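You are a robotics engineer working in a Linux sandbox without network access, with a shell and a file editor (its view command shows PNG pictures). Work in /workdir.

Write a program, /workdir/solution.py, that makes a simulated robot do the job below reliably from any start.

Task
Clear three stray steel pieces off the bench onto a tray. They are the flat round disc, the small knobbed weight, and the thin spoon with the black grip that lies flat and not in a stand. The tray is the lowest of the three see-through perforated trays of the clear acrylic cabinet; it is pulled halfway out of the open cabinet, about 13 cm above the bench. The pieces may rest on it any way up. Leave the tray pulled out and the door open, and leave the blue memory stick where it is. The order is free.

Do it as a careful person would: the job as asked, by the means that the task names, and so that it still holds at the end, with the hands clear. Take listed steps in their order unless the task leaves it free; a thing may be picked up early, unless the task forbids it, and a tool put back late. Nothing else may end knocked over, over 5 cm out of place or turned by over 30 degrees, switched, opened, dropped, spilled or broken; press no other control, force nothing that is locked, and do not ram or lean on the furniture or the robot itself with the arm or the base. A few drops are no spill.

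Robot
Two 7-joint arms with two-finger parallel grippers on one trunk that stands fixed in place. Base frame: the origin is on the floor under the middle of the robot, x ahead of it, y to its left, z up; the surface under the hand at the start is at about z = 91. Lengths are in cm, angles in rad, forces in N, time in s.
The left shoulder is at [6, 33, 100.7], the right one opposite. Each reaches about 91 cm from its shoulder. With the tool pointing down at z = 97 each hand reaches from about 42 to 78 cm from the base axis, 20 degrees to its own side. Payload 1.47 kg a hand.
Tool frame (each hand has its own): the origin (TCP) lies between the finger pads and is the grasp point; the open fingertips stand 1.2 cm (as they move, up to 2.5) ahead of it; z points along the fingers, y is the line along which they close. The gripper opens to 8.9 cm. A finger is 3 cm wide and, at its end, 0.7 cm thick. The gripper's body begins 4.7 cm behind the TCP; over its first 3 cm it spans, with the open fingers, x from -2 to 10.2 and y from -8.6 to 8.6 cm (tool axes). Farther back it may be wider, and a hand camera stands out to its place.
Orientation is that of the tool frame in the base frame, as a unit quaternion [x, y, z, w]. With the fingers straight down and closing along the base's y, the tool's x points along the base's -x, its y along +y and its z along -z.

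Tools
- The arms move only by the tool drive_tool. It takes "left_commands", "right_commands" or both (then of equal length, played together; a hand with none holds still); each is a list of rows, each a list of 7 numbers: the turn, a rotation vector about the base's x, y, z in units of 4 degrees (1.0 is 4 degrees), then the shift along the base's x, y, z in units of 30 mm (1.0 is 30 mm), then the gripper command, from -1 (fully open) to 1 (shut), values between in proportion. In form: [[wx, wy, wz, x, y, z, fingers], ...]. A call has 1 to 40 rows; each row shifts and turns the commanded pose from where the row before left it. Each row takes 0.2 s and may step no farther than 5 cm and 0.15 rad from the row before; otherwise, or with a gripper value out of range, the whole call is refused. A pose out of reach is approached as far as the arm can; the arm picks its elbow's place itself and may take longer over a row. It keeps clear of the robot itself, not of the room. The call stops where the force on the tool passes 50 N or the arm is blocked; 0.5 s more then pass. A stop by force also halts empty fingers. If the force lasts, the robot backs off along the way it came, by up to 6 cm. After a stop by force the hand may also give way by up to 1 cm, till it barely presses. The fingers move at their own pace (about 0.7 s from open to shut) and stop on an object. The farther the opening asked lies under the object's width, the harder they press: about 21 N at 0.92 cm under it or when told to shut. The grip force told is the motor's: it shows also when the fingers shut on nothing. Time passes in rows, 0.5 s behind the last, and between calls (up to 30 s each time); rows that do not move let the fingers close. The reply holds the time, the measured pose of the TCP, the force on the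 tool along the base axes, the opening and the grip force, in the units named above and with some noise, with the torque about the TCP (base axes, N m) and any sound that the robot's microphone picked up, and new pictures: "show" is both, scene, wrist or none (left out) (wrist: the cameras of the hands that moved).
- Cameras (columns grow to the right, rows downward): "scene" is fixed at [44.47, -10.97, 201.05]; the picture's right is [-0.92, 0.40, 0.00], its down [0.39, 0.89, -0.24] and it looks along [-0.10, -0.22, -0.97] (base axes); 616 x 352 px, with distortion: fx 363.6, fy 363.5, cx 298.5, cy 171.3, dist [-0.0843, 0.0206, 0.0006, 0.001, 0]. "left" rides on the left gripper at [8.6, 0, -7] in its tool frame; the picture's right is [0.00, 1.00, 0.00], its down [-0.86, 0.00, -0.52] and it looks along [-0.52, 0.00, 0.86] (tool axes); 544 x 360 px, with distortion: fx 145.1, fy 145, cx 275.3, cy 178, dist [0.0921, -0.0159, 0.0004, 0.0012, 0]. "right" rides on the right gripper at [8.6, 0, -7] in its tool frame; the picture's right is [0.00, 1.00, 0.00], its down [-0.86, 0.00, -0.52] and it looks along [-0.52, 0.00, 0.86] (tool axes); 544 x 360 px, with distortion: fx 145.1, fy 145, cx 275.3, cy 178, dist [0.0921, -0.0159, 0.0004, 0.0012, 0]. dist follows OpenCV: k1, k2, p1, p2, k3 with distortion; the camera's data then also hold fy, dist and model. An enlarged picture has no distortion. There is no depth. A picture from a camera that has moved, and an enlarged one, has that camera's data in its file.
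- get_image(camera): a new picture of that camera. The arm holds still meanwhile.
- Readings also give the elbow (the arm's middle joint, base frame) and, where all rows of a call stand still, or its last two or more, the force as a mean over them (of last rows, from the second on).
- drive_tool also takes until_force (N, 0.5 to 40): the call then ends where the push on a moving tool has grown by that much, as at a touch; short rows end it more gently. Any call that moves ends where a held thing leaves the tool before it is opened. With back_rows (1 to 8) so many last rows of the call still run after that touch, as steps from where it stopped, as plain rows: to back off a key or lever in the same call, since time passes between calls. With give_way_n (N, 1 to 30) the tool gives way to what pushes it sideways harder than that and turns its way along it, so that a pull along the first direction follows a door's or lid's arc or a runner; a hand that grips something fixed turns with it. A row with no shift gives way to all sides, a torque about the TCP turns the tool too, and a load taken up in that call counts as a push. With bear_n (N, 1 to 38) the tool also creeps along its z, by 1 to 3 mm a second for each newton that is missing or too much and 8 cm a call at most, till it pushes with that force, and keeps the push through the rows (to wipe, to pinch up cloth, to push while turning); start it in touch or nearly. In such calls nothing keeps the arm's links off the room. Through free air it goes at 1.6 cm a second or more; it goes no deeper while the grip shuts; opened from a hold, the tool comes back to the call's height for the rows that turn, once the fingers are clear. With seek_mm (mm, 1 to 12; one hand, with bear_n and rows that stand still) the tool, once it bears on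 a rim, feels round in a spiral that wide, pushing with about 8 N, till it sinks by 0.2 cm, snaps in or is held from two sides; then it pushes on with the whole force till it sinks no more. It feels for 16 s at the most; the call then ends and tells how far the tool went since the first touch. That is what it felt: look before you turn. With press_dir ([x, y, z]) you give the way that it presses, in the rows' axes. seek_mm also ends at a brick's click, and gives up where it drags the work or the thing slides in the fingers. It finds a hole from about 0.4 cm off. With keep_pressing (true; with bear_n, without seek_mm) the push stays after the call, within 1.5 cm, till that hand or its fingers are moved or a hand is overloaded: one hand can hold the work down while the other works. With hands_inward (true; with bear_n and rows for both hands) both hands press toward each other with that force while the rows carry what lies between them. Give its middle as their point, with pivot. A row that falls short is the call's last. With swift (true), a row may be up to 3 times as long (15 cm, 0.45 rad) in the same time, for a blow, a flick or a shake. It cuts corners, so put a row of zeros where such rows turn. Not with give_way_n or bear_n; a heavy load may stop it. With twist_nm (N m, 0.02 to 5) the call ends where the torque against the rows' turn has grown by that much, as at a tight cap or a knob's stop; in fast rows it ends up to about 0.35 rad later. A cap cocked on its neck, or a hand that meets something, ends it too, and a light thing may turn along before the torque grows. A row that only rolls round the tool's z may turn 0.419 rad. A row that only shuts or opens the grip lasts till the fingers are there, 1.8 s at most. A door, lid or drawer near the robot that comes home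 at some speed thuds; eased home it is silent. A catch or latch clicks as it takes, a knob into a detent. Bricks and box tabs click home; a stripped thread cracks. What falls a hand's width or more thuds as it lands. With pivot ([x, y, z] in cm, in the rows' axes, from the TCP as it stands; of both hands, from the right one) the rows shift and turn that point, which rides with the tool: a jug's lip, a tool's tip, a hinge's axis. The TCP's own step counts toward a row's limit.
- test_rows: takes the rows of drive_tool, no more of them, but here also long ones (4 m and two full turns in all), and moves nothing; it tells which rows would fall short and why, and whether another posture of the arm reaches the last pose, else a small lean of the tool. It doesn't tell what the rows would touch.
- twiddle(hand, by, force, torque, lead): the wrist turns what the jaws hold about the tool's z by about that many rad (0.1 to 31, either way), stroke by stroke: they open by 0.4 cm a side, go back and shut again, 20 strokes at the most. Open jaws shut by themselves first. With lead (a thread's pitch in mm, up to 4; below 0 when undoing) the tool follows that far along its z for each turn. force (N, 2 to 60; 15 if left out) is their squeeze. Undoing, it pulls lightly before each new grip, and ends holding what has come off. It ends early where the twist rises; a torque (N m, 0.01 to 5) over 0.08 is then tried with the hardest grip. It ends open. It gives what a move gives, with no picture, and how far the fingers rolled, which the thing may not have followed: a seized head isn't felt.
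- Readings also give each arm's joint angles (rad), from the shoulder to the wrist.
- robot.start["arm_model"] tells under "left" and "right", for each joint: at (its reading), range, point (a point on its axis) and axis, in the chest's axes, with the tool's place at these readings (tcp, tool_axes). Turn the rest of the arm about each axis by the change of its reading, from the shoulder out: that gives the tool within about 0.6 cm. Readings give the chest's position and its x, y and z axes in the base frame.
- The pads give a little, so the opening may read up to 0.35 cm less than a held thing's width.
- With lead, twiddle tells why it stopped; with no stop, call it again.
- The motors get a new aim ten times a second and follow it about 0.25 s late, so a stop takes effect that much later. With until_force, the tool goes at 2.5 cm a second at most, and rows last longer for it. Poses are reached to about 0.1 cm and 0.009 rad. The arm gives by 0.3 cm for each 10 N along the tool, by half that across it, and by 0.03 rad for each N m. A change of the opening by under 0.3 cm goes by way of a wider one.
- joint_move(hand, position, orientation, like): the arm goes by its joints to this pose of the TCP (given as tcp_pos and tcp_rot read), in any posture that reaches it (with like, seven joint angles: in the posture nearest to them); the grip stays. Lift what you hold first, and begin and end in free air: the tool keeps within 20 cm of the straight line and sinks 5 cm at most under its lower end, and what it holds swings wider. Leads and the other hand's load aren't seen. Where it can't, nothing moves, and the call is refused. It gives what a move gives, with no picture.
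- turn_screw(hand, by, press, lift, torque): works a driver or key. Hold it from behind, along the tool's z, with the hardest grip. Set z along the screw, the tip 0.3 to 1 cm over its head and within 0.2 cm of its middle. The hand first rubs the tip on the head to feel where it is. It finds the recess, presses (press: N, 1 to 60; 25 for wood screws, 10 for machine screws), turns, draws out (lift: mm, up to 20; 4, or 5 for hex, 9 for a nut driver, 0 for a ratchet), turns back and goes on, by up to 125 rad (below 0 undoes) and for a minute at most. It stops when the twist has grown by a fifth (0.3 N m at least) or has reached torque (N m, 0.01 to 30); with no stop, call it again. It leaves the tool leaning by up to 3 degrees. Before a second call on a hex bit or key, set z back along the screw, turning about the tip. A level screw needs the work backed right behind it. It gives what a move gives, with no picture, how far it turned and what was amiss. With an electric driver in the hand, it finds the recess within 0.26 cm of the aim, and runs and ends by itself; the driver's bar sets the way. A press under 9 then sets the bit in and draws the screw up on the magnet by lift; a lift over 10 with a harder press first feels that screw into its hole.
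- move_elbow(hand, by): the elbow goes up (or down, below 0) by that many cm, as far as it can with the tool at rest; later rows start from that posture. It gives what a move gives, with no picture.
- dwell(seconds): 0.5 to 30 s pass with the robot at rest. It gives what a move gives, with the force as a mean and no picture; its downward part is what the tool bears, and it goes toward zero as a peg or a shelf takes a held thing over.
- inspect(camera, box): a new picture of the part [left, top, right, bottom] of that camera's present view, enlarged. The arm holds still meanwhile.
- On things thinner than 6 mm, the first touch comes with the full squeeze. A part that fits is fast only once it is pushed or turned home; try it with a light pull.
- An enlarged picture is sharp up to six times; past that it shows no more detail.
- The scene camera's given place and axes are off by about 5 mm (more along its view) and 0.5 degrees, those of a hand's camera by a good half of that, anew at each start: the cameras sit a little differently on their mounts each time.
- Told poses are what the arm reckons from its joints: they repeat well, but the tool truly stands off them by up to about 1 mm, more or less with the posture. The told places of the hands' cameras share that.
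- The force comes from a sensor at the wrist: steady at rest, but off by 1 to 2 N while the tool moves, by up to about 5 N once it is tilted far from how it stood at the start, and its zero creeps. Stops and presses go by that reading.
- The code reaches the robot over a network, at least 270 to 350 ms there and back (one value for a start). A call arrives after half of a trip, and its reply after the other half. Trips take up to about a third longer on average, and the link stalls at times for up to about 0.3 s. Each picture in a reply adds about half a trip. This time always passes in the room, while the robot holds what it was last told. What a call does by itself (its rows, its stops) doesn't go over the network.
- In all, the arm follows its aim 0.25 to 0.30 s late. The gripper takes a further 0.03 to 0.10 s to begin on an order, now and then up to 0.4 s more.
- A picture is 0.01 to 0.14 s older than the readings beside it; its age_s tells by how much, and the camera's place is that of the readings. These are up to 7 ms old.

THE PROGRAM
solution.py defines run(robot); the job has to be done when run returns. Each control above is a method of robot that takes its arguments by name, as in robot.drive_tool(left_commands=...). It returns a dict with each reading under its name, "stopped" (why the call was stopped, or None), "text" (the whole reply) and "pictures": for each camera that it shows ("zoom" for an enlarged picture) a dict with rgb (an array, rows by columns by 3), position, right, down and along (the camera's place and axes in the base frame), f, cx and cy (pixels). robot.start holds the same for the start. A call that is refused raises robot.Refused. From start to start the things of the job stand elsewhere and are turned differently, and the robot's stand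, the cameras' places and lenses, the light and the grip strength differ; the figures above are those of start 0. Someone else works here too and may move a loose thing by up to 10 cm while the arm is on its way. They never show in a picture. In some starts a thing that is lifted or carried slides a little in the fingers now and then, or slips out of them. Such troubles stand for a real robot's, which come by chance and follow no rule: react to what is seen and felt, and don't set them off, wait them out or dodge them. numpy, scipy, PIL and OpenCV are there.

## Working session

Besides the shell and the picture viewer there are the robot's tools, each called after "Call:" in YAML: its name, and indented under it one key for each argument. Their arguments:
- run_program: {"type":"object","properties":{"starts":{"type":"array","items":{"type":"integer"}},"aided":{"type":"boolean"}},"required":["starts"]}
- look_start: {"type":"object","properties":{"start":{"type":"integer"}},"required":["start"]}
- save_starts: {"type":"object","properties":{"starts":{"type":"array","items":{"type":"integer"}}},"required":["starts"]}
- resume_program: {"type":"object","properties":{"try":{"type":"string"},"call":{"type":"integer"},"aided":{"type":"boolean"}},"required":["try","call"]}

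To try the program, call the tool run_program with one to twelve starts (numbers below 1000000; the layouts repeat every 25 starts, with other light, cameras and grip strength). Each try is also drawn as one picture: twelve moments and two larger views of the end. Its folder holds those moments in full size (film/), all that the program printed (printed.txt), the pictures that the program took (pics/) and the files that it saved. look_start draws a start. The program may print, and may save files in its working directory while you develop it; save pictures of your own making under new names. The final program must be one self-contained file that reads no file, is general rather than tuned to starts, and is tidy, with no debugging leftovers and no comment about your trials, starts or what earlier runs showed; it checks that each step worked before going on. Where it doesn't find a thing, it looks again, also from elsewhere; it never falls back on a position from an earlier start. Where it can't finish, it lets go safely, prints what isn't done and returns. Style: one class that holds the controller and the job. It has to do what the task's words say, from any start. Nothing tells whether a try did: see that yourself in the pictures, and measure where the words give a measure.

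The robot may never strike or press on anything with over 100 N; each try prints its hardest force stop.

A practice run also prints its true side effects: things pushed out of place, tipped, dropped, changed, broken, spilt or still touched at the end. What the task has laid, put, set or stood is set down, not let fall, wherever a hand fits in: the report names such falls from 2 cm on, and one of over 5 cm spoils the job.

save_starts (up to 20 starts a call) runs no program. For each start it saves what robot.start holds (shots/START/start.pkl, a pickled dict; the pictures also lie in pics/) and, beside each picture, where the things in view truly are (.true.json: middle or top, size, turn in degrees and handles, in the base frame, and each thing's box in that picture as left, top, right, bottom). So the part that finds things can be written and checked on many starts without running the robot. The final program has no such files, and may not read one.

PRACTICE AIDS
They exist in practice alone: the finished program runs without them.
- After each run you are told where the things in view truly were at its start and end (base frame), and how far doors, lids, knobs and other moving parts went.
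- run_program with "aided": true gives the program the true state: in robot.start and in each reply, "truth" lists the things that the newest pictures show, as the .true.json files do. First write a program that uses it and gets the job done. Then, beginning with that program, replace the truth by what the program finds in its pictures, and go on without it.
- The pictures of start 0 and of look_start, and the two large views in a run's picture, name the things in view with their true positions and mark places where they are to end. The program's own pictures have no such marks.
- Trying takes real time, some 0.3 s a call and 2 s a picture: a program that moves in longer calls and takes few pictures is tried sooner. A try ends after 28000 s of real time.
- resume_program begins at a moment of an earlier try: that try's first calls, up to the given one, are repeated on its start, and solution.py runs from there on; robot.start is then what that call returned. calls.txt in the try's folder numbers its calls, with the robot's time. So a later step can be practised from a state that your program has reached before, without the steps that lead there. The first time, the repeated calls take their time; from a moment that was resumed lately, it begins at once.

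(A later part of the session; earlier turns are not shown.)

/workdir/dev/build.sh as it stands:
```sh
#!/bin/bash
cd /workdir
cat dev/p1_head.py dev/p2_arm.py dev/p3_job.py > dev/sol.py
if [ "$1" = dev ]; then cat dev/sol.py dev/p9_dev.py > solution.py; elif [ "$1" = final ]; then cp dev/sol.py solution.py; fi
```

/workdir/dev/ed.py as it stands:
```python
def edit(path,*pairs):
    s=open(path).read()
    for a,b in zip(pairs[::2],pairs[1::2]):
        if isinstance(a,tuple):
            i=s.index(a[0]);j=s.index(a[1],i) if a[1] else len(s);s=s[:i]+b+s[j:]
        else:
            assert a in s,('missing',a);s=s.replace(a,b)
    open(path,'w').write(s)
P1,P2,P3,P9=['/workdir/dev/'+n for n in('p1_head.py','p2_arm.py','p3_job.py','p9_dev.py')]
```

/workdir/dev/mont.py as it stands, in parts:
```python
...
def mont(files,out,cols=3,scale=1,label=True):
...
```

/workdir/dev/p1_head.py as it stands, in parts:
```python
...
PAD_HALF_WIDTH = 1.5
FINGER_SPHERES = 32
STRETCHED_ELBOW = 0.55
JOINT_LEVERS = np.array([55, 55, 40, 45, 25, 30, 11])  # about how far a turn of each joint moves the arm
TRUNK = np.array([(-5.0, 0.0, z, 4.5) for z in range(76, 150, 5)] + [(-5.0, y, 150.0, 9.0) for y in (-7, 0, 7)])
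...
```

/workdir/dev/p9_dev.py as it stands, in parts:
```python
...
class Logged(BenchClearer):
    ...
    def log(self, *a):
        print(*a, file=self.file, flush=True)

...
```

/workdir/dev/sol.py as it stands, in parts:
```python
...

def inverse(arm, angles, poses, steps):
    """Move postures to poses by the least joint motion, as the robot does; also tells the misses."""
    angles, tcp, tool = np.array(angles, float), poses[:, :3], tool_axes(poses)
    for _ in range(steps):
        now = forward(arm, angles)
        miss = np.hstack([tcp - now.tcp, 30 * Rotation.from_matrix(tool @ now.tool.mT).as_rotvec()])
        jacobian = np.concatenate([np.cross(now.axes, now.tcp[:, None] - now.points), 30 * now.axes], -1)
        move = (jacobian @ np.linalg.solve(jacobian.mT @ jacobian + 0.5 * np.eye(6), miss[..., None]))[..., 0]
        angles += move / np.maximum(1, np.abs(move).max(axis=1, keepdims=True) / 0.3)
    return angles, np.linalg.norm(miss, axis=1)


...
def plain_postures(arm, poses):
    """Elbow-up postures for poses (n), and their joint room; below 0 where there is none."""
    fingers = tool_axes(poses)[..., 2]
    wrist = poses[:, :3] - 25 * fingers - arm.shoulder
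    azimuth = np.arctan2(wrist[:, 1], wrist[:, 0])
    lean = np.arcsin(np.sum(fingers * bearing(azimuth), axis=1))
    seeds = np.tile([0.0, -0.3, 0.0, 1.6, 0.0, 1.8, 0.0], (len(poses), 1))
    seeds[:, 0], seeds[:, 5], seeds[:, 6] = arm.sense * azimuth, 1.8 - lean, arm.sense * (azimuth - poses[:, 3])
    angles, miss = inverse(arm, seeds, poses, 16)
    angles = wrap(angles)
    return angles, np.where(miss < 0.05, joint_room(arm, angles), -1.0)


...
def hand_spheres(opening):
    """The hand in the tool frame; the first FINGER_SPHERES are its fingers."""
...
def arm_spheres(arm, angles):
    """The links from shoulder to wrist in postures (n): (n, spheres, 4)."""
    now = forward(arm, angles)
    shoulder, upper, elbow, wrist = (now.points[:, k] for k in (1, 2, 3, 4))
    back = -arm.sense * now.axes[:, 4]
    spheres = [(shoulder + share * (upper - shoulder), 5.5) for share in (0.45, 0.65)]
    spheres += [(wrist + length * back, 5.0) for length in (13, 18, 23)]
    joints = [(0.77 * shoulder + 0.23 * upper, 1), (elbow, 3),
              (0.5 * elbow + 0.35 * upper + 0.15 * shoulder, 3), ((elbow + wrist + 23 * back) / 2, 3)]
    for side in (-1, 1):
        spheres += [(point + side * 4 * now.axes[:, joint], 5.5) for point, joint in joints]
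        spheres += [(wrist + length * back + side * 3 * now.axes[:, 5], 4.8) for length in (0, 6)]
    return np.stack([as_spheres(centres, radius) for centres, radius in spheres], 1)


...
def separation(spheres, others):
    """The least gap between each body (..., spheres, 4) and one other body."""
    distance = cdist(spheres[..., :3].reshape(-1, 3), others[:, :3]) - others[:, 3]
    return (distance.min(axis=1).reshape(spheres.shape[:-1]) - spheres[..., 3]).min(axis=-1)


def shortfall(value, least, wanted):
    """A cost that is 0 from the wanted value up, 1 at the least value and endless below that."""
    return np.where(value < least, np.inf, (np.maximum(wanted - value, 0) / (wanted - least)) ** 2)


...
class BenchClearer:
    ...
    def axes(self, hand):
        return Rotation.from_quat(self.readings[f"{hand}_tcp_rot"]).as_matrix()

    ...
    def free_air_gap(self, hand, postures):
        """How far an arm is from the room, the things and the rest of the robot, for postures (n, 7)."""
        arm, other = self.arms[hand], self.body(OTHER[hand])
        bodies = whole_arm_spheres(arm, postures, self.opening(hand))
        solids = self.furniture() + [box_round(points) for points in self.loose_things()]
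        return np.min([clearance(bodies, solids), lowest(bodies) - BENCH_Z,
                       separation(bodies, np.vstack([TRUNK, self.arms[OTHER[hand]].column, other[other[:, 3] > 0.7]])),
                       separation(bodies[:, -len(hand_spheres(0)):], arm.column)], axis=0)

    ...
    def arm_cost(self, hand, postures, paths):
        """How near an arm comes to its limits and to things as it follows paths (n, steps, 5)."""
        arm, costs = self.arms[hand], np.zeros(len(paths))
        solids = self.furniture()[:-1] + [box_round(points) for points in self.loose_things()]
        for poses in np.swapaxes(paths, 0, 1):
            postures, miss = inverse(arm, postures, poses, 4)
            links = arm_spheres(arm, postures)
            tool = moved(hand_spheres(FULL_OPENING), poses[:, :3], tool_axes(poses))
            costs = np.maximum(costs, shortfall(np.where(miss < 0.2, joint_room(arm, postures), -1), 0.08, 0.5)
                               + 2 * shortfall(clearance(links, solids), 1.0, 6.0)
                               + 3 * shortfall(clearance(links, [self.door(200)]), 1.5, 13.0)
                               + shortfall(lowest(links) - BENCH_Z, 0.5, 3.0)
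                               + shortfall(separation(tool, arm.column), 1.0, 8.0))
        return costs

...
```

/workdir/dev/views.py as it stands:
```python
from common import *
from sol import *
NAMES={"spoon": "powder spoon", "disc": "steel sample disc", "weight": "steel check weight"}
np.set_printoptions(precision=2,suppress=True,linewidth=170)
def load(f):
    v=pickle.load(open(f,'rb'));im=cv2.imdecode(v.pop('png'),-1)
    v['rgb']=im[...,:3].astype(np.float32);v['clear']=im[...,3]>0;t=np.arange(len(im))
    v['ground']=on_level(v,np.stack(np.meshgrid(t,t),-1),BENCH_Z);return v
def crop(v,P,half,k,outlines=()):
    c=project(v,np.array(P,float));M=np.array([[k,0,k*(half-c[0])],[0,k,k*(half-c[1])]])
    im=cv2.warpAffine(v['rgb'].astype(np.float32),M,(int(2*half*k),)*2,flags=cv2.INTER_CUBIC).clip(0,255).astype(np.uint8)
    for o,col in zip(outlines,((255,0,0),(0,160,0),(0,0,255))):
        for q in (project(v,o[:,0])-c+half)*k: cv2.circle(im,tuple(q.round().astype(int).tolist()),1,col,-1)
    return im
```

```bash
cd /workdir/dev && python3 - <<'E'
from ed import *
edit(P2,'def inverse(arm, angles, poses, steps):','def inverse(arm, angles, poses, steps, ease=1.0):',
'''30 * now.axes], -1)
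        move = (jacobian @ np.linalg.solve(jacobian.mT @ jacobian + 0.5 * np.eye(6), miss[..., None]))[..., 0]
''','''30 * now.axes], -1)
        eased = jacobian.mT * ease
        move = (eased.mT @ np.linalg.solve(eased @ jacobian + 0.5 * np.eye(6), miss[..., None]))[..., 0]
''','inverse(arm, seeds, poses, 16)','inverse(arm, seeds, poses, 18, ease=(1, 1, 0.03, 1, 1, 1, 1))',
('    spheres = [(shoulder + share','    return np.stack([as_spheres'),'''    spheres = [(shoulder + share * (upper - shoulder), 5.5) for share in (0.45, 0.65)]
    joints = [(0.77 * shoulder + 0.23 * upper, 1), (elbow, 3),
              (0.5 * elbow + 0.35 * upper + 0.15 * shoulder, 3), ((elbow + wrist + 23 * back) / 2, 3)]
    spheres += [(point + side * now.axes[:, joint], 5.5) for point, joint in joints for side in (-4, 4)]
    spheres += [(wrist + length * back, 5.0) for length in (23, 18, 13)]
    spheres += [(wrist + length * back + side * now.axes[:, 5], 4.8) for length in (6, 0) for side in (-3, 3)]
''','''    """The links from shoulder to wrist in postures (n): (n, spheres, 4)."""''','''    """The links in postures (n): (n, spheres, 4).  The first UPPER_SPHERES reach to the elbow."""''')
edit(P1,'FINGER_SPHERES = 32\n','FINGER_SPHERES = 32\nUPPER_SPHERES = 10\n')
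edit(P3,'bodies[:, -len(hand_spheres(0)):]','bodies[:, UPPER_SPHERES:]',
'''            costs = np.maximum(costs,''','''            own_gap = np.minimum(separation(links, TRUNK), separation(np.hstack([links[:, UPPER_SPHERES:], tool]), arm.column))
            costs = np.maximum(costs,''','shortfall(separation(tool, arm.column), 1.0, 8.0)','2 * shortfall(own_gap, 1.5, 8.0)')
E
cd ..; dev/build.sh dev; export OMP_NUM_THREADS=1 OPENBLAS_NUM_THREADS=1; python3 dev/plan1.py 0 1 3 9 10 > /tmp/o1 & python3 dev/plan1.py 15 17 18 21 > /tmp/o2; wait; cat /tmp/o1 /tmp/o2
```

```text
0 | d r 2.1 h94>135 t-15 [7.4 5.5] | w r 3.4 h-40>-45 t70 [ 9.5 -4.5] | s r 3.4 h-85>-15 t55 [13.9 10.5] 18.6s
1 | d l 1.0 h-11>-15 t30 [5.3 5.5] | w l 1.3 h-56>-45 t63 [ 7.4 -4.5] | s l 1.5 h-84>-15 t55 [13.9 10.5] 8.8s
3 | w r 0.7 h124>135 t-15 [ 5.3 -4.5] | d r 0.9 h49>-45 t30 [7.4 5.5] | s r 1.5 h-85>-180 t0 [ 5.3 13. ] 5.4s
9 | w l 0.6 h-86>-59 t30 [ 5.3 -4.5] | d l 1.1 h63>120 t-30 [7.4 3. ] | s l 1.5 h-84>0 t55 [13.9 10.5] 10.3s
10 | w l 0.8 h-146>-59 t30 [ 5.3 -4.5] | d l 0.9 h-56>-45 t45 [9.5 3. ] | s l 1.6 h-84>-15 t55 [13.9 10.5] 9.4s
15 | d l 1.0 h-40>-45 t45 [7.4 5.5] | w l 1.2 h-71>-59 t55 [ 5.3 -2. ] | s l 1.9 h-85>-15 t55 [13.9 10.5] 5.2s
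17 | d r 4.3 h-145>149 t-30 [7.4 5.5] | s r 5.4 h-85>-15 t55 [13.9 10.5] | ['weight'] NONE 32.8s
18 | d l 0.9 h-115>-45 t30 [7.4 3. ] | w l 0.9 h94>104 t-30 [ 5.3 -4.5] | s l 1.5 h-84>0 t55 [13.9 10.5] 10.0s
21 | d r 4.7 h-176>150 t-30 [7.4 5.5] | s r 5.7 h-85>-15 t55 [13.9 10.5] | w r 5.4 h4>-15 t75 [ 5.3 -4.5] 8.4s
```

Call:
run_program:
  starts: [21,0,1,9,15,17]
  aided: true

```text
start 21: the program ran to its end; ended at 256 s after 142 calls; force stops 0; side effects: none; picture: runs/011_start21/film.png
truly, at the start (base frame, cm): powder spoon middle [38.9, -36.1, 92.4], turned 46.0 degrees; lower acrylic shelf top [55.8, -60.6, 104.2], turned -139.0 degrees; steel sample disc middle [79.3, -27.2, 91.4], turned 175.0 degrees; steel check weight middle [56.4, -42.3, 93.0], turned 137.0 degrees; acrylic cabinet door middle [25.9, -59.7, 116.3], turned to 100.0 degrees (shut 0.0, open 100.0)
truly, at the end (base frame, cm): powder spoon middle [59.3, -46.8, 105.6], turned 131.0 degrees; lower acrylic shelf top [55.8, -60.6, 104.2], turned -139.0 degrees; steel sample disc middle [51.5, -51.2, 104.6], turned 82.0 degrees; steel check weight middle [56.4, -42.3, 93.0], turned 137.0 degrees; acrylic cabinet door middle [25.9, -59.7, 116.3], turned to 100.0 degrees (shut 0.0, open 100.0); lower acrylic tray middle [55.2, -60.0, 103.9], slid to 16.98 (shut 0.0, open 17.0)
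truly, parts that move: acrylic cabinet door turns from 0 (shut) to 100 (open) degrees: 100 at the start, 100 to 100 on the way, 100 at the end; lower acrylic tray slides from 0 (shut) to 170 (open) mm: 170 at the start, 169.8 to 170 on the way, 169.8 at the end; middle acrylic tray slides from 0 (shut) to 170 (open) mm: 0 at the start, 0 to 0 on the way, 0 at the end; top acrylic tray slides from 0 (shut) to 170 (open) mm: 0 at the start, 0 to 0 on the way, 0 at the end; balance power key slides from 0 (shut) to 2 (open) mm: -0 at the start, -0 to -0 on the way, -0 at the end; balance tare key slides from 0 (shut) to 2 (open) mm: -0 at the start, -0 to -0 on the way, -0 at the end; balance calibrate key slides from 0 (shut) to 2 (open) mm: -0 at the start, -0 to -0 on the way, -0 at the end; balance print key slides from 0 (shut) to 2 (open) mm: -0 at the start, -0 to -0 on the way, -0 at the end
Looking again: stopped in row 14 (right hand): the held thing left the tool; the commanded pose is now the measured one
Looking again: no way to take the weight
Looking again: no way to take the weight
Not done: not seen on the tray: weight.

start 0: the program ran to its end; ended at 289 s after 148 calls; force stops 0; side effects: none; picture: runs/011_start0/film.png
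truly, at the start (base frame, cm): powder spoon middle [35.4, -39.6, 92.4], turned 46.0 degrees; lower acrylic shelf top [52.2, -64.1, 104.2], turned -139.0 degrees; steel sample disc middle [53.2, -13.2, 91.4], turned 144.0 degrees; steel check weight middle [47.3, -45.9, 93.0], turned -137.0 degrees; acrylic cabinet door middle [22.3, -63.2, 116.3], turned to 100.0 degrees (shut 0.0, open 100.0); lower acrylic tray middle [51.7, -63.5, 103.9], slid to 17.0 (shut 0.0, open 17.0); top acrylic tray middle [62.8, -76.3, 127.9], slid to 0.0 (shut 0.0, open 17.0)
truly, at the end (base frame, cm): powder spoon middle [55.7, -50.3, 105.6], turned 131.0 degrees; lower acrylic shelf top [52.2, -64.1, 104.2], turned -139.0 degrees; steel sample disc middle [49.9, -53.6, 104.6], turned 21.0 degrees; steel check weight middle [42.4, -60.0, 106.2], turned -170.0 degrees; acrylic cabinet door middle [22.3, -63.2, 116.3], turned to 100.0 degrees (shut 0.0, open 100.0); lower acrylic tray middle [51.7, -63.5, 103.9], slid to 16.99 (shut 0.0, open 17.0)
truly, parts that move: acrylic cabinet door turns from 0 (shut) to 100 (open) degrees: 100 at the start, 100 to 100 on the way, 100 at the end; lower acrylic tray slides from 0 (shut) to 170 (open) mm: 170 at the start, 169.9 to 170 on the way, 169.9 at the end; top acrylic tray slides from 0 (shut) to 170 (open) mm: 0 at the start, 0 to 0 on the way, 0 at the end; middle acrylic tray slides from 0 (shut) to 170 (open) mm: 0 at the start, 0 to 0 on the way, 0 at the end; balance power key slides from 0 (shut) to 2 (open) mm: -0 at the start, -0 to -0 on the way, -0 at the end; balance tare key slides from 0 (shut) to 2 (open) mm: -0 at the start, -0 to -0 on the way, -0 at the end; balance calibrate key slides from 0 (shut) to 2 (open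) mm: -0 at the start, -0 to -0 on the way, -0 at the end; balance print key slides from 0 (shut) to 2 (open) mm: -0 at the start, -0 to -0 on the way, -0 at the end
Looking again: stopped in row 14 (right hand): the held thing left the tool; the commanded pose is now the measured one
Looking again: the weight isn't where it should be
All three pieces are on the tray.

start 1: the program ran to its end; ended at 212 s after 127 calls; force stops 0; side effects: none; picture: runs/011_start1/film.png
truly, at the start (base frame, cm): powder spoon middle [58.0, 2.0, 92.4], turned 91.0 degrees; lower acrylic shelf top [87.2, -3.4, 104.2], turned -94.0 degrees; steel sample disc middle [49.9, 16.6, 91.4], turned 96.0 degrees; steel check weight middle [68.4, 0.9, 93.0], turned -132.0 degrees; acrylic cabinet door middle [65.5, -23.9, 116.3], turned to 100.0 degrees (shut 0.0, open 100.0)
truly, at the end (base frame, cm): powder spoon middle [79.7, 7.6, 105.6], turned -173.0 degrees; lower acrylic shelf top [87.2, -3.4, 104.2], turned -94.0 degrees; steel sample disc middle [77.8, 0.2, 104.6], turned 76.0 degrees; steel check weight middle [68.4, 0.9, 93.0], turned -132.0 degrees; acrylic cabinet door middle [65.5, -23.9, 116.3], turned to 100.0 degrees (shut 0.0, open 100.0)
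truly, parts that move: acrylic cabinet door turns from 0 (shut) to 100 (open) degrees: 100 at the start, 100 to 100 on the way, 100 at the end; lower acrylic tray slides from 0 (shut) to 170 (open) mm: 170 at the start, 170 to 170 on the way, 170 at the end; middle acrylic tray slides from 0 (shut) to 170 (open) mm: 0 at the start, 0 to 0 on the way, 0 at the end; top acrylic tray slides from 0 (shut) to 170 (open) mm: 0 at the start, 0 to 0 on the way, 0 at the end
Looking again: no way to take the weight
Looking again: no way to take the weight
Looking again: no way to take the weight
Not done: not seen on the tray: weight.

start 9: the program ran to its end; ended at 247 s after 132 calls; force stops 0; side effects: none; picture: runs/011_start9/film.png
truly, at the start (base frame, cm): powder spoon middle [38.0, -13.0, 92.4], turned 91.0 degrees; lower acrylic shelf top [67.2, -18.4, 104.2], turned -94.0 degrees; steel sample disc middle [53.0, 3.9, 91.4], turned 106.0 degrees; steel check weight middle [36.7, 14.1, 93.0], turned -149.0 degrees; acrylic cabinet door middle [45.5, -38.9, 116.3], turned to 100.0 degrees (shut 0.0, open 100.0); blue memory stick middle [53.0, 12.8, 91.5], turned -90.0 degrees; lower acrylic tray middle [66.4, -18.4, 103.9], slid to 17.0 (shut 0.0, open 17.0)
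truly, at the end (base frame, cm): powder spoon middle [59.5, -7.5, 105.6], turned -173.0 degrees; lower acrylic shelf top [67.2, -18.4, 104.2], turned -94.0 degrees; steel sample disc middle [57.6, -14.8, 104.6], turned 132.0 degrees; steel check weight middle [55.2, -22.2, 106.2], turned -108.0 degrees; balance front door middle [59.2, 62.0, 109.9], slid to 0.0 (shut 0.0, open 16.0); acrylic cabinet door middle [45.5, -38.9, 116.3], turned to 100.0 degrees (shut 0.0, open 100.0)
truly, parts that move: acrylic cabinet door turns from 0 (shut) to 100 (open) degrees: 100 at the start, 100 to 100 on the way, 100 at the end; lower acrylic tray slides from 0 (shut) to 170 (open) mm: 170 at the start, 170 to 170 on the way, 170 at the end; middle acrylic tray slides from 0 (shut) to 170 (open) mm: 0 at the start, 0 to 0 on the way, 0 at the end; top acrylic tray slides from 0 (shut) to 170 (open) mm: 0 at the start, 0 to 0 on the way, 0 at the end; balance power key slides from 0 (shut) to 2 (open) mm: -0 at the start, -0 to -0 on the way, -0 at the end; balance tare key slides from 0 (shut) to 2 (open) mm: -0 at the start, -0 to -0 on the way, -0 at the end; balance calibrate key slides from 0 (shut) to 2 (open) mm: -0 at the start, -0 to -0 on the way, -0 at the end; balance front door slides from 0 (shut) to 160 (open) mm: 0 at the start, 0 to 0 on the way, 0 at the end
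Looking again: no way to take the weight
All three pieces are on the tray.

start 15: the program ran to its end; ended at 246 s after 150 calls; force stops 0; side effects: none; picture: runs/011_start15/film.png
truly, at the start (base frame, cm): powder spoon middle [71.4, 3.6, 92.4], turned 136.0 degrees; lower acrylic shelf top [95.9, 20.4, 104.2], turned -49.0 degrees; steel sample disc middle [70.3, 41.9, 91.4], turned 44.0 degrees; steel check weight middle [73.1, 27.0, 93.0], turned -29.0 degrees
truly, at the end (base frame, cm): powder spoon middle [82.1, 23.9, 105.6], turned -139.0 degrees; lower acrylic shelf top [95.9, 20.4, 104.2], turned -49.0 degrees; steel sample disc middle [85.0, 18.1, 104.6], turned 39.0 degrees; steel check weight middle [88.3, 11.0, 106.2], turned -16.0 degrees; balance power key middle [48.2, 61.7, 95.9], slid to -0.0 (shut 0.0, open 0.2); analytical balance middle [42.0, 76.3, 107.2], turned -45.0 degrees
truly, parts that move: balance front door slides from 0 (shut) to 160 (open) mm: 0 at the start, 0 to 0 on the way, 0 at the end; balance power key slides from 0 (shut) to 2 (open) mm: -0 at the start, -0 to -0 on the way, -0 at the end; balance tare key slides from 0 (shut) to 2 (open) mm: -0 at the start, -0 to -0 on the way, -0 at the end; weighing pan slides from 0 (shut) to 3 (open) mm: 0 at the start, 0 to 0 on the way, 0 at the end; acrylic cabinet door turns from 0 (shut) to 100 (open) degrees: 100 at the start, 100 to 100 on the way, 100 at the end; lower acrylic tray slides from 0 (shut) to 170 (open) mm: 170 at the start, 170 to 170 on the way, 170 at the end; balance calibrate key slides from 0 (shut) to 2 (open) mm: -0 at the start, -0 to -0 on the way, -0 at the end; balance print key slides from 0 (shut) to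 2 (open) mm: -0 at the start, -0 to -0 on the way, -0 at the end
Looking again: no way to take the spoon
Looking again: no way to take the spoon
Not done: not seen on the tray: spoon.

start 17: the program ran to its end; ended at 408 s after 186 calls; force stops 0; side effects: none; picture: runs/011_start17/film.png
truly, at the start (base frame, cm): powder spoon middle [38.9, -36.1, 92.4], turned 46.0 degrees; lower acrylic shelf top [55.8, -60.6, 104.2], turned -139.0 degrees; steel sample disc middle [71.6, 2.4, 91.4], turned 136.0 degrees; steel check weight middle [60.0, -3.9, 93.0], turned -130.0 degrees; acrylic cabinet door middle [25.9, -59.7, 116.3], turned to 100.0 degrees (shut 0.0, open 100.0)
truly, at the end (base frame, cm): powder spoon middle [59.1, -46.6, 105.6], turned 132.0 degrees; lower acrylic shelf top [55.8, -60.6, 104.2], turned -139.0 degrees; steel sample disc middle [53.5, -49.8, 104.6], turned 73.0 degrees; steel check weight middle [60.0, -3.9, 93.0], turned -130.0 degrees; acrylic cabinet door middle [25.9, -59.7, 116.3], turned to 100.0 degrees (shut 0.0, open 100.0); lower acrylic tray middle [55.2, -60.0, 103.9], slid to 17.0 (shut 0.0, open 17.0)
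truly, parts that move: acrylic cabinet door turns from 0 (shut) to 100 (open) degrees: 100 at the start, 100 to 100 on the way, 100 at the end; lower acrylic tray slides from 0 (shut) to 170 (open) mm: 170 at the start, 170 to 170 on the way, 170 at the end; balance power key slides from 0 (shut) to 2 (open) mm: -0 at the start, -0 to -0 on the way, -0 at the end; balance tare key slides from 0 (shut) to 2 (open) mm: -0 at the start, -0 to -0 on the way, -0 at the end; balance calibrate key slides from 0 (shut) to 2 (open) mm: -0 at the start, -0 to -0 on the way, -0 at the end; balance front door slides from 0 (shut) to 160 (open) mm: 0 at the start, 0 to 0 on the way, 0 at the end; balance print key slides from 0 (shut) to 2 (open) mm: -0 at the start, -0 to -0 on the way, -0 at the end; weighing pan slides from 0 (shut) to 3 (open) mm: 0 at the start, 0 to 0 on the way, 0 at the end
Looking again: the fingers missed the disc
Looking again: no way to take the weight
Looking again: the spoon isn't where it should be
Not done: not seen on the tray: spoon, weight.
```

```bash
cd /workdir; cat > dev/lg.sh <<'E'
#!/bin/bash
# short log of runs
for d in "$@"; do echo "== $d"; grep -v "^    #" $d/log.txt | grep -v "~\|^cam\|^tray" | sed 's/  */ /g; s/ 91\. \]/]/g; s/\[ /[/g; s/ \]/]/g; s/ flat//g; s/ upright//g; s/ y4 / /g; s/ y4[89] / /g; s/ -\?0\.\]/]/g; s/ stick.*//; s/^\(pick.*t-\?[0-9]*\) \[.*/\1/' | awk '/^ view/{printf "v%s ", $2; next}{print}'; done
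E
chmod +x dev/lg.sh; dev/lg.sh runs/011_start{1,15,17}; grep -B3 -A4 "held thing" runs/011_start{21,0}/log.txt -h | cut -c1-170 | sed 's/  */ /g'; grep -h "^end" runs/011*/log.txt
```

```text
== runs/011_start1
v1 v2 v3 refined 0.64 [0.15 -0.78] shelf [17.12 0.05 104.2] -4.0
identify 8s spoon [-12. -1.6] y93 s0.80 err[0. 0.] | disc [-21.5 17.5] y3 s0.96 err[-0. 0.1] | weight lying [18.3 21.1] y-11 s0.55 err[22. 16.5 -0.9]
v4 close disc [-21.6 17.3] y3 s0.85 err[-0.1 -0.1]
pick disc left cost 1.1 h19>0 t45
v5 close disc [7.6 2.9 104.2] y3 s0.67 err[0.1 -0.1]
v6 close spoon [-12.1 -1.7] y93 s0.83 err[-0.1 -0.1]
pick spoon left cost 1.6 h-86>0 t55
v7 close spoon [14.1 10.6 104.2] y-179 s0.79 err[0.2 0.]
TROUBLE no way to take the weight
v8 v9 refined 0.65 [0.11 -0.85] shelf [17.15 0.12 104.2] -4.0
identify 6s spoon [13.8 10.6 104.2] y-178 s0.80 err[-0.1 -0.1] | disc [7.5 2.9 104.2] y3 s0.77 err[0. -0.2] | weight lying [18.4 21.1] y-11 s0.54 err[22. 16.4 -0.9]
TROUBLE no way to take the weight
v10 v11 refined 0.61 [0.15 -0.74] shelf [17.13 0.03 104.2] -4.1
identify 6s spoon [13.9 10.6 104.2] y-178 s0.80 err[-0. -0.] | disc [7.6 2.9 104.2] s0.81 err[0.1 -0.1] | weight lying [18.3 21.2] y-11 s0.55 err[22.1 16.5 -0.9]
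TROUBLE no way to take the weight
v12 v13 refined 0.59 [0.19 -0.85] shelf [17.08 0.16 104.2] -4.1
identify 5s spoon [13.8 10.6 104.2] y-178 s0.79 err[-0. -0.1] | disc [7.5 2.9 104.2] s0.81 err[0.1 -0.2] | weight lying [18.3 21.2] y-12 s0.55 err[22.1 16.4 -0.9]
end real 382 cpu 55 sim 207
== runs/011_start15
v1 v2 v3 refined 0.56 [0.09 -0.49] shelf [17.12 0.23 104.2] 40.8
identify 8s spoon [-12.1 -1.9] y94 s0.87 err[0.2 -0.3] | disc [11.5 33.2] y-40 s0.89 err[-0.2 -0.2] | weight [4. 20. 91.] y-40 s0.55 err[-0.1 -0.2]
v4 close disc [11.8 33.1] y-40 s0.92 err[0.1 -0.2]
pick disc left cost 1.2 h-41>-45 t45
v5 close disc [7.4 5.5 104.2] y-40 s0.93 err[0.1 -0.1]
v6 close weight [4.2 20.] y-40 s0.56 err[0.1 -0.1]
pick weight left cost 1.4 h-71>-60 t55
v7 close weight [5.1 -2.1 104.2] y-40 s0.65 err[0. -0.2]
v8 close spoon [-12.2 -1.7] y94 s0.91 err[0.1 -0.2]
pick spoon left cost 2.0 h-86>-15 t55
v9 close spoon [14. 10.4 104.2] y165 s0.86 err[0.3 -0.]
v10 v11 refined 0.50 [0.04 -0.49] shelf [17.16 0.18 104.2] 40.9
identify 6s spoon [14.9 6.8] y163 s0.71 err[3.3 -2.1 -13.2] | disc [7.2 5.3 104.2] y-40 s0.61 err[-0. -0.3] | weight [5.1 -2. 104.2] y-40 s0.69 err[-0.1 -0.1]
TROUBLE no way to take the spoon
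v12 v13 refined 0.51 [0.09 -0.53] shelf [17.15 0.24 104.2] 40.9
identify 6s spoon [14.9 6.8] y163 s0.71 err[3.3 -2.1 -13.2] | disc [7.2 5.4 104.2] y-40 s0.66 err[0. -0.3] | weight [5.1 -2. 104.2] y-40 s0.71 err[-0. -0.2]
TROUBLE no way to take the spoon
v14 v15 refined 0.50 [0.09 -0.44] shelf [17.09 0.19 104.2] 40.8
identify 5s spoon [14.9 6.8] y163 s0.71 err[3.3 -2. -13.2] | disc [7.3 5.4 104.2] y-40 s0.66 err[0.1 -0.2] | weight [5.1 -2. 104.2] y-40 s0.71 err[-0.1 -0.1]
end real 427 cpu 53 sim 242
== runs/011_start17
v1 v2 v3 refined 0.52 [-1.07 -1.25] shelf [17.07 -0.03 104.2] -48.7
identify 7s spoon [-12. -1.6] y94 s0.89 err[0. -0.1] | disc [-20.2 53.4] s0.86 err[-0.3 0.2] | weight [-22.9 40.4] s0.52 err[-0.2 0.]
v4 close disc [-20.2 53.3] s0.75 err[-0.3 0.2]
pick disc right cost 4.2 h-146>150 t-30
TROUBLE the fingers missed the disc
v5 v6 refined 0.51 [-1.34 -1.16] shelf [17.32 0.07 104.2] -48.6
identify 8s spoon [-12. -1.6] y94 s0.88 err[-0.2 -0.] | disc [-11.5 55.6] s0.87 err[-0.4 0.3] | weight [-22.8 40.4] s0.52 err[-0.5 0.1]
v7 close disc [-11.1 55.5] s0.77 err[-0.2 0.]
pick disc right cost 4.5 h-131>150 t-30
v8 close disc [7.7 5.6 104.2] s0.68 err[0.1 0.]
v9 close spoon [-11.9 -1.5] y93 s0.84 err[-0.1 -0.1]
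pick spoon right cost 5.2 h-87>-15 t55
v10 close spoon [14. 10.6 104.2] y165 s0.80 err[0.1 -0.1]
TROUBLE no way to take the weight
v11 v12 refined 0.49 [-1.25 -1.34] shelf [17.12 0.14 104.2] -48.7
identify 9s spoon [-24.4 -5.3] y139 s0.45 err[-34.9 18.6 -13.2] | disc [7.5 5.4 104.2] s0.71 err[-0.1 -0.1] | weight [-22.9 40.4] s0.53 err[-0.4 -0.1]
v13 identify 11s spoon on edge [-25.4 16.3] y93 s0.51 err[-15.7 32.1 -13.] | disc [7.5 5.4 104.2] s0.71 err[-0.1 -0.1] | weight [-22.9 40.4] s0.53 err[-0.4 -0.1]
v14 TROUBLE the spoon isn't where it should be
v15 v16 refined 0.50 [-1.1 -1.26] shelf [17.08 0.1 104.2] -49.0
identify 7s spoon on edge [-23.3 -7.8] y93 s0.40 err[-32.2 14.9 -13.] | disc [7.6 5.5 104.2] s0.66 err[0.2 -0.1] | weight [-23.2 40.2] s0.51 err[-0.3 0.]
v17 identify 10s spoon on edge [-23.3 -7.8] y93 s0.40 err[-32.2 14.9 -13.] | disc [7.6 5.5 104.2] s0.66 err[0.2 -0.1] | weight [-23.2 40.2] s0.51 err[-0.3 0.]
v18 identify 14s spoon on edge [-26.8 -5.7] y139 s0.48 err[-36.4 20.4 -13.] | disc [7.6 5.5 104.2] s0.66 err[0.2 -0.1] | weight [-23.1 40.3] s0.67 err[-0.2 0.1]
end real 674 cpu 160 sim 408
 ~ glass vial [104.9, -38.0, 94.2] -> [103.0, -44.3, 94.2] 0 50.0
 ~ glass vial [103.0, -44.3, 94.2] -> [105.1, -42.3, 94.2] 0 13.0
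 ~ glass vial [105.1, -42.3, 94.2] -> [107.1, -40.3, 94.2] 0 -24.0
 #45 t80.0 drive r 19 [ 60.49 -42.01 110.18 1.94 -0.53] F [1.1, -1.1, 0.8] w 0.0 stopped in row 14 (right hand): the held thing left the tool; the commanded pose 
 ~ steel sample disc [76.2, -23.9, 107.5] -> [84.7, -28.3, 91.7] 176 88.0
 ~ glass vial [107.1, -40.3, 94.2] -> [100.8, -42.0, 94.2] 0 -61.0
 #46 t85.1 drive r 21 8 [ 58.94 -37.63 118.59 1.94 -0.52] F [1.4, 0.2, -0.2] w 0.0 
 ~ steel sample disc [84.7, -28.3, 91.7] -> [86.2, -27.6, 91.4] 180 82.0
TROUBLE stopped in row 14 (right hand): the held thing left the tool; the commanded pose is now the measured one
 #47 t87.0 drive r 1 [ 58.94 -37.63 118.59 1.94 -0.52] F [1.6, 0.0, -0.1] w 8.88 
 #48 t89.2 joint r 0 [ 51.09 -48.21 136.43 1.06 -0.36] F [3.3, 0.6, -0.5] w 8.88 dq0.01 
 #49 t91.3 joint r 0 [ 35.92 -51.67 152.66 -0.78 1.19] F [5.3, 1.3, 0.1] w 8.88 dq0.00 
 #50 t92.9 joint r 0 [ 41.97 -49.71 134.55 -0.66 0.91] F [3.5, 0.7, -0.3] w 8.88 dq0.01 
--
 ~ steel sample disc [53.3, -13.3, 92.1] -> [55.0, -11.7, 100.8] 1 143.0
 #44 t77.3 drive r 5 [ 55.2 -11.51 109.93 0.79 -0.26] F [0.1, 0.2, -0.7] w 4.84 
 ~ steel sample disc [55.0, -11.7, 100.8] -> [55.0, -11.7, 107.6] 0 144.0
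 #45 t80.9 drive r 23 [ 52.3 -34.66 109.95 1.18 -0.26] F [0.0, -0.9, 0.3] w 0.0 stopped in row 14 (right hand): the held thing left the tool; the commanded pose 
 ~ steel sample disc [55.0, -11.7, 107.6] -> [61.9, -38.3, 91.5] 177 -9.0
TROUBLE stopped in row 14 (right hand): the held thing left the tool; the commanded pose is now the measured one
 #46 t82.8 drive r 1 [ 52.33 -34.52 109.96 1.18 -0.26] F [0.0, -0.1, 0.0] w 8.88 
 #47 t84.8 joint r 0 [ 45.99 -43.06 114.48 0.14 0.12] F [0.4, 0.0, 0.1] w 8.88 dq0.01 
 #48 t86.9 joint r 0 [ 38.17 -48.46 116.24 -0.86 0.57] F [0.5, -0.3, 0.3] w 8.88 dq0.01 
 view 5 right 2
end real 474 cpu 71 sim 284
end real 382 cpu 55 sim 207
end real 427 cpu 53 sim 242
end real 674 cpu 160 sim 408
end real 411 cpu 69 sim 251
end real 396 cpu 55 sim 242
```

```bash
cd /workdir && dev/lg.sh runs/011_start{21,0,9} | grep -v "close spoon\|pick spoon\|refined" | sed 's/spoon[^|]*| //'; cat > /tmp/t.py <<'E'
import sys; sys.path.insert(0,'/workdir/dev')
from views import *
ims=[]
for r,n in ((1,3),(1,2),(15,10),(17,11),(17,12),(0,10)):
    v=load('runs/011_start%d/view%02d.pkl'%(r,n));im=v['rgb'].copy();im[~v['clear']]*=(1,.7,.7)
    ims.append(cv2.resize(im.astype(np.uint8),(480,480),interpolation=cv2.INTER_AREA))
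mont(ims,'/tmp/a.png',3)
E
python3 /tmp/t.py
```

```text
== runs/011_start21
identify 8s disc [7.6 39.8] s0.94 err[0.3 -0.4] | weight lying [0.8 29.3] y-86 s0.52 err[10.4 12.5 -0.9]
v4 close disc [7. 39.8] s0.80 err[-0.1 0.1]
pick disc right cost 4.6 h-176>150 t-30
TROUBLE stopped in row 14 (right hand): the held thing left the tool; the commanded pose is now the measured one
identify 10s disc [12.6 44.7] s0.94 err[0.2 -0.4] | weight lying [1. 29.2] y-87 s0.51 err[10.4 12.5 -0.9]
v7 close disc [12.4 44.7] s0.73 err[0.1 -0.3]
pick disc right cost 4.7 h4>0 t55
v8 close disc [7.3 3. 104.2] s0.67 err[0.2 -0.3]
TROUBLE no way to take the weight
identify 5s disc [7.3 3. 104.2] s0.83 err[0.1 -0.3] | weight lying [12.3 7.6] y87 s0.69 err[2.4 -9.6 -0.9]
TROUBLE no way to take the weight
identify 5s disc [7.3 3. 104.2] s0.87 err[0.2 -0.3] | weight lying [12.3 7.6] y87 s0.69 err[2.5 -9.6 -0.9]
end real 411 cpu 69 sim 251
== runs/011_start0
identify 8s disc [-20.6 34.3] s0.96 err[0.1 -0.2] | weight lying [1. 29.2] y-87 s0.51 err[15.9 12.5 -0.9]
v4 close disc [-20.6 34.6] s0.94 err[0.3 -0.]
pick disc right cost 2.0 h94>135 t-15
TROUBLE stopped in row 14 (right hand): the held thing left the tool; the commanded pose is now the measured one
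identify 9s disc [4.1 24.5] s0.79 err[0.1 -0.2] | weight [0.3 8.3] s0.51 err[-0. -0.3]
v7 close disc [4. 24.7] s0.95 err[0.3 0.1]
pick disc right cost 2.7 h109>135 t-15
v8 close disc [7.7 5.5 104.2] s0.80 err[0.2 -0.1]
v11 close weight [-0.1 8.5] s0.61 err[-0.1 0.1]
pick weight right cost 2.4 h-176>150 t-45
v12 TROUBLE the weight isn't where it should be
identify 3s disc [7.8 5.4 104.2] s0.79 err[0.1 -0.2] | weight [7.7 -4.6 104.2] s0.56 err[0. -0.3]
end real 474 cpu 71 sim 284
== runs/011_start9
identify 8s disc [1.6 21.3] y3 s0.86 err[-0. -0.1] | weight lying [1. 29.4] y-87 s0.49 err[16.2 -2.8 -0.9]
v4 close disc [1.6 21.3] y3 s0.84 err[-0. -0.]
pick disc left cost 1.1 h-86>-60 t45
v5 close disc [7.4 3.1 104.2] y3 s0.84 err[0.1 0.1]
TROUBLE no way to take the weight
identify 4s disc [7.4 3. 104.2] y3 s0.92 err[0.1 0.1] | weight [-15.6 30.6] y3 s0.46 err[-0.1 0.1]
v10 close weight [-15.4 30.5] y3 s0.54 err[0. -0.]
pick weight left cost 0.7 h-101>-60 t30
v11 close weight [5.4 -4.6 104.2] y3 s0.50 err[0.1 -0.]
identify 3s disc [7.4 3. 104.2] y3 s0.92 err[0.1 0.] | weight [5.4 -4.5 104.2] y3 s0.65 err[0. 0.]
end real 396 cpu 55 sim 242
```

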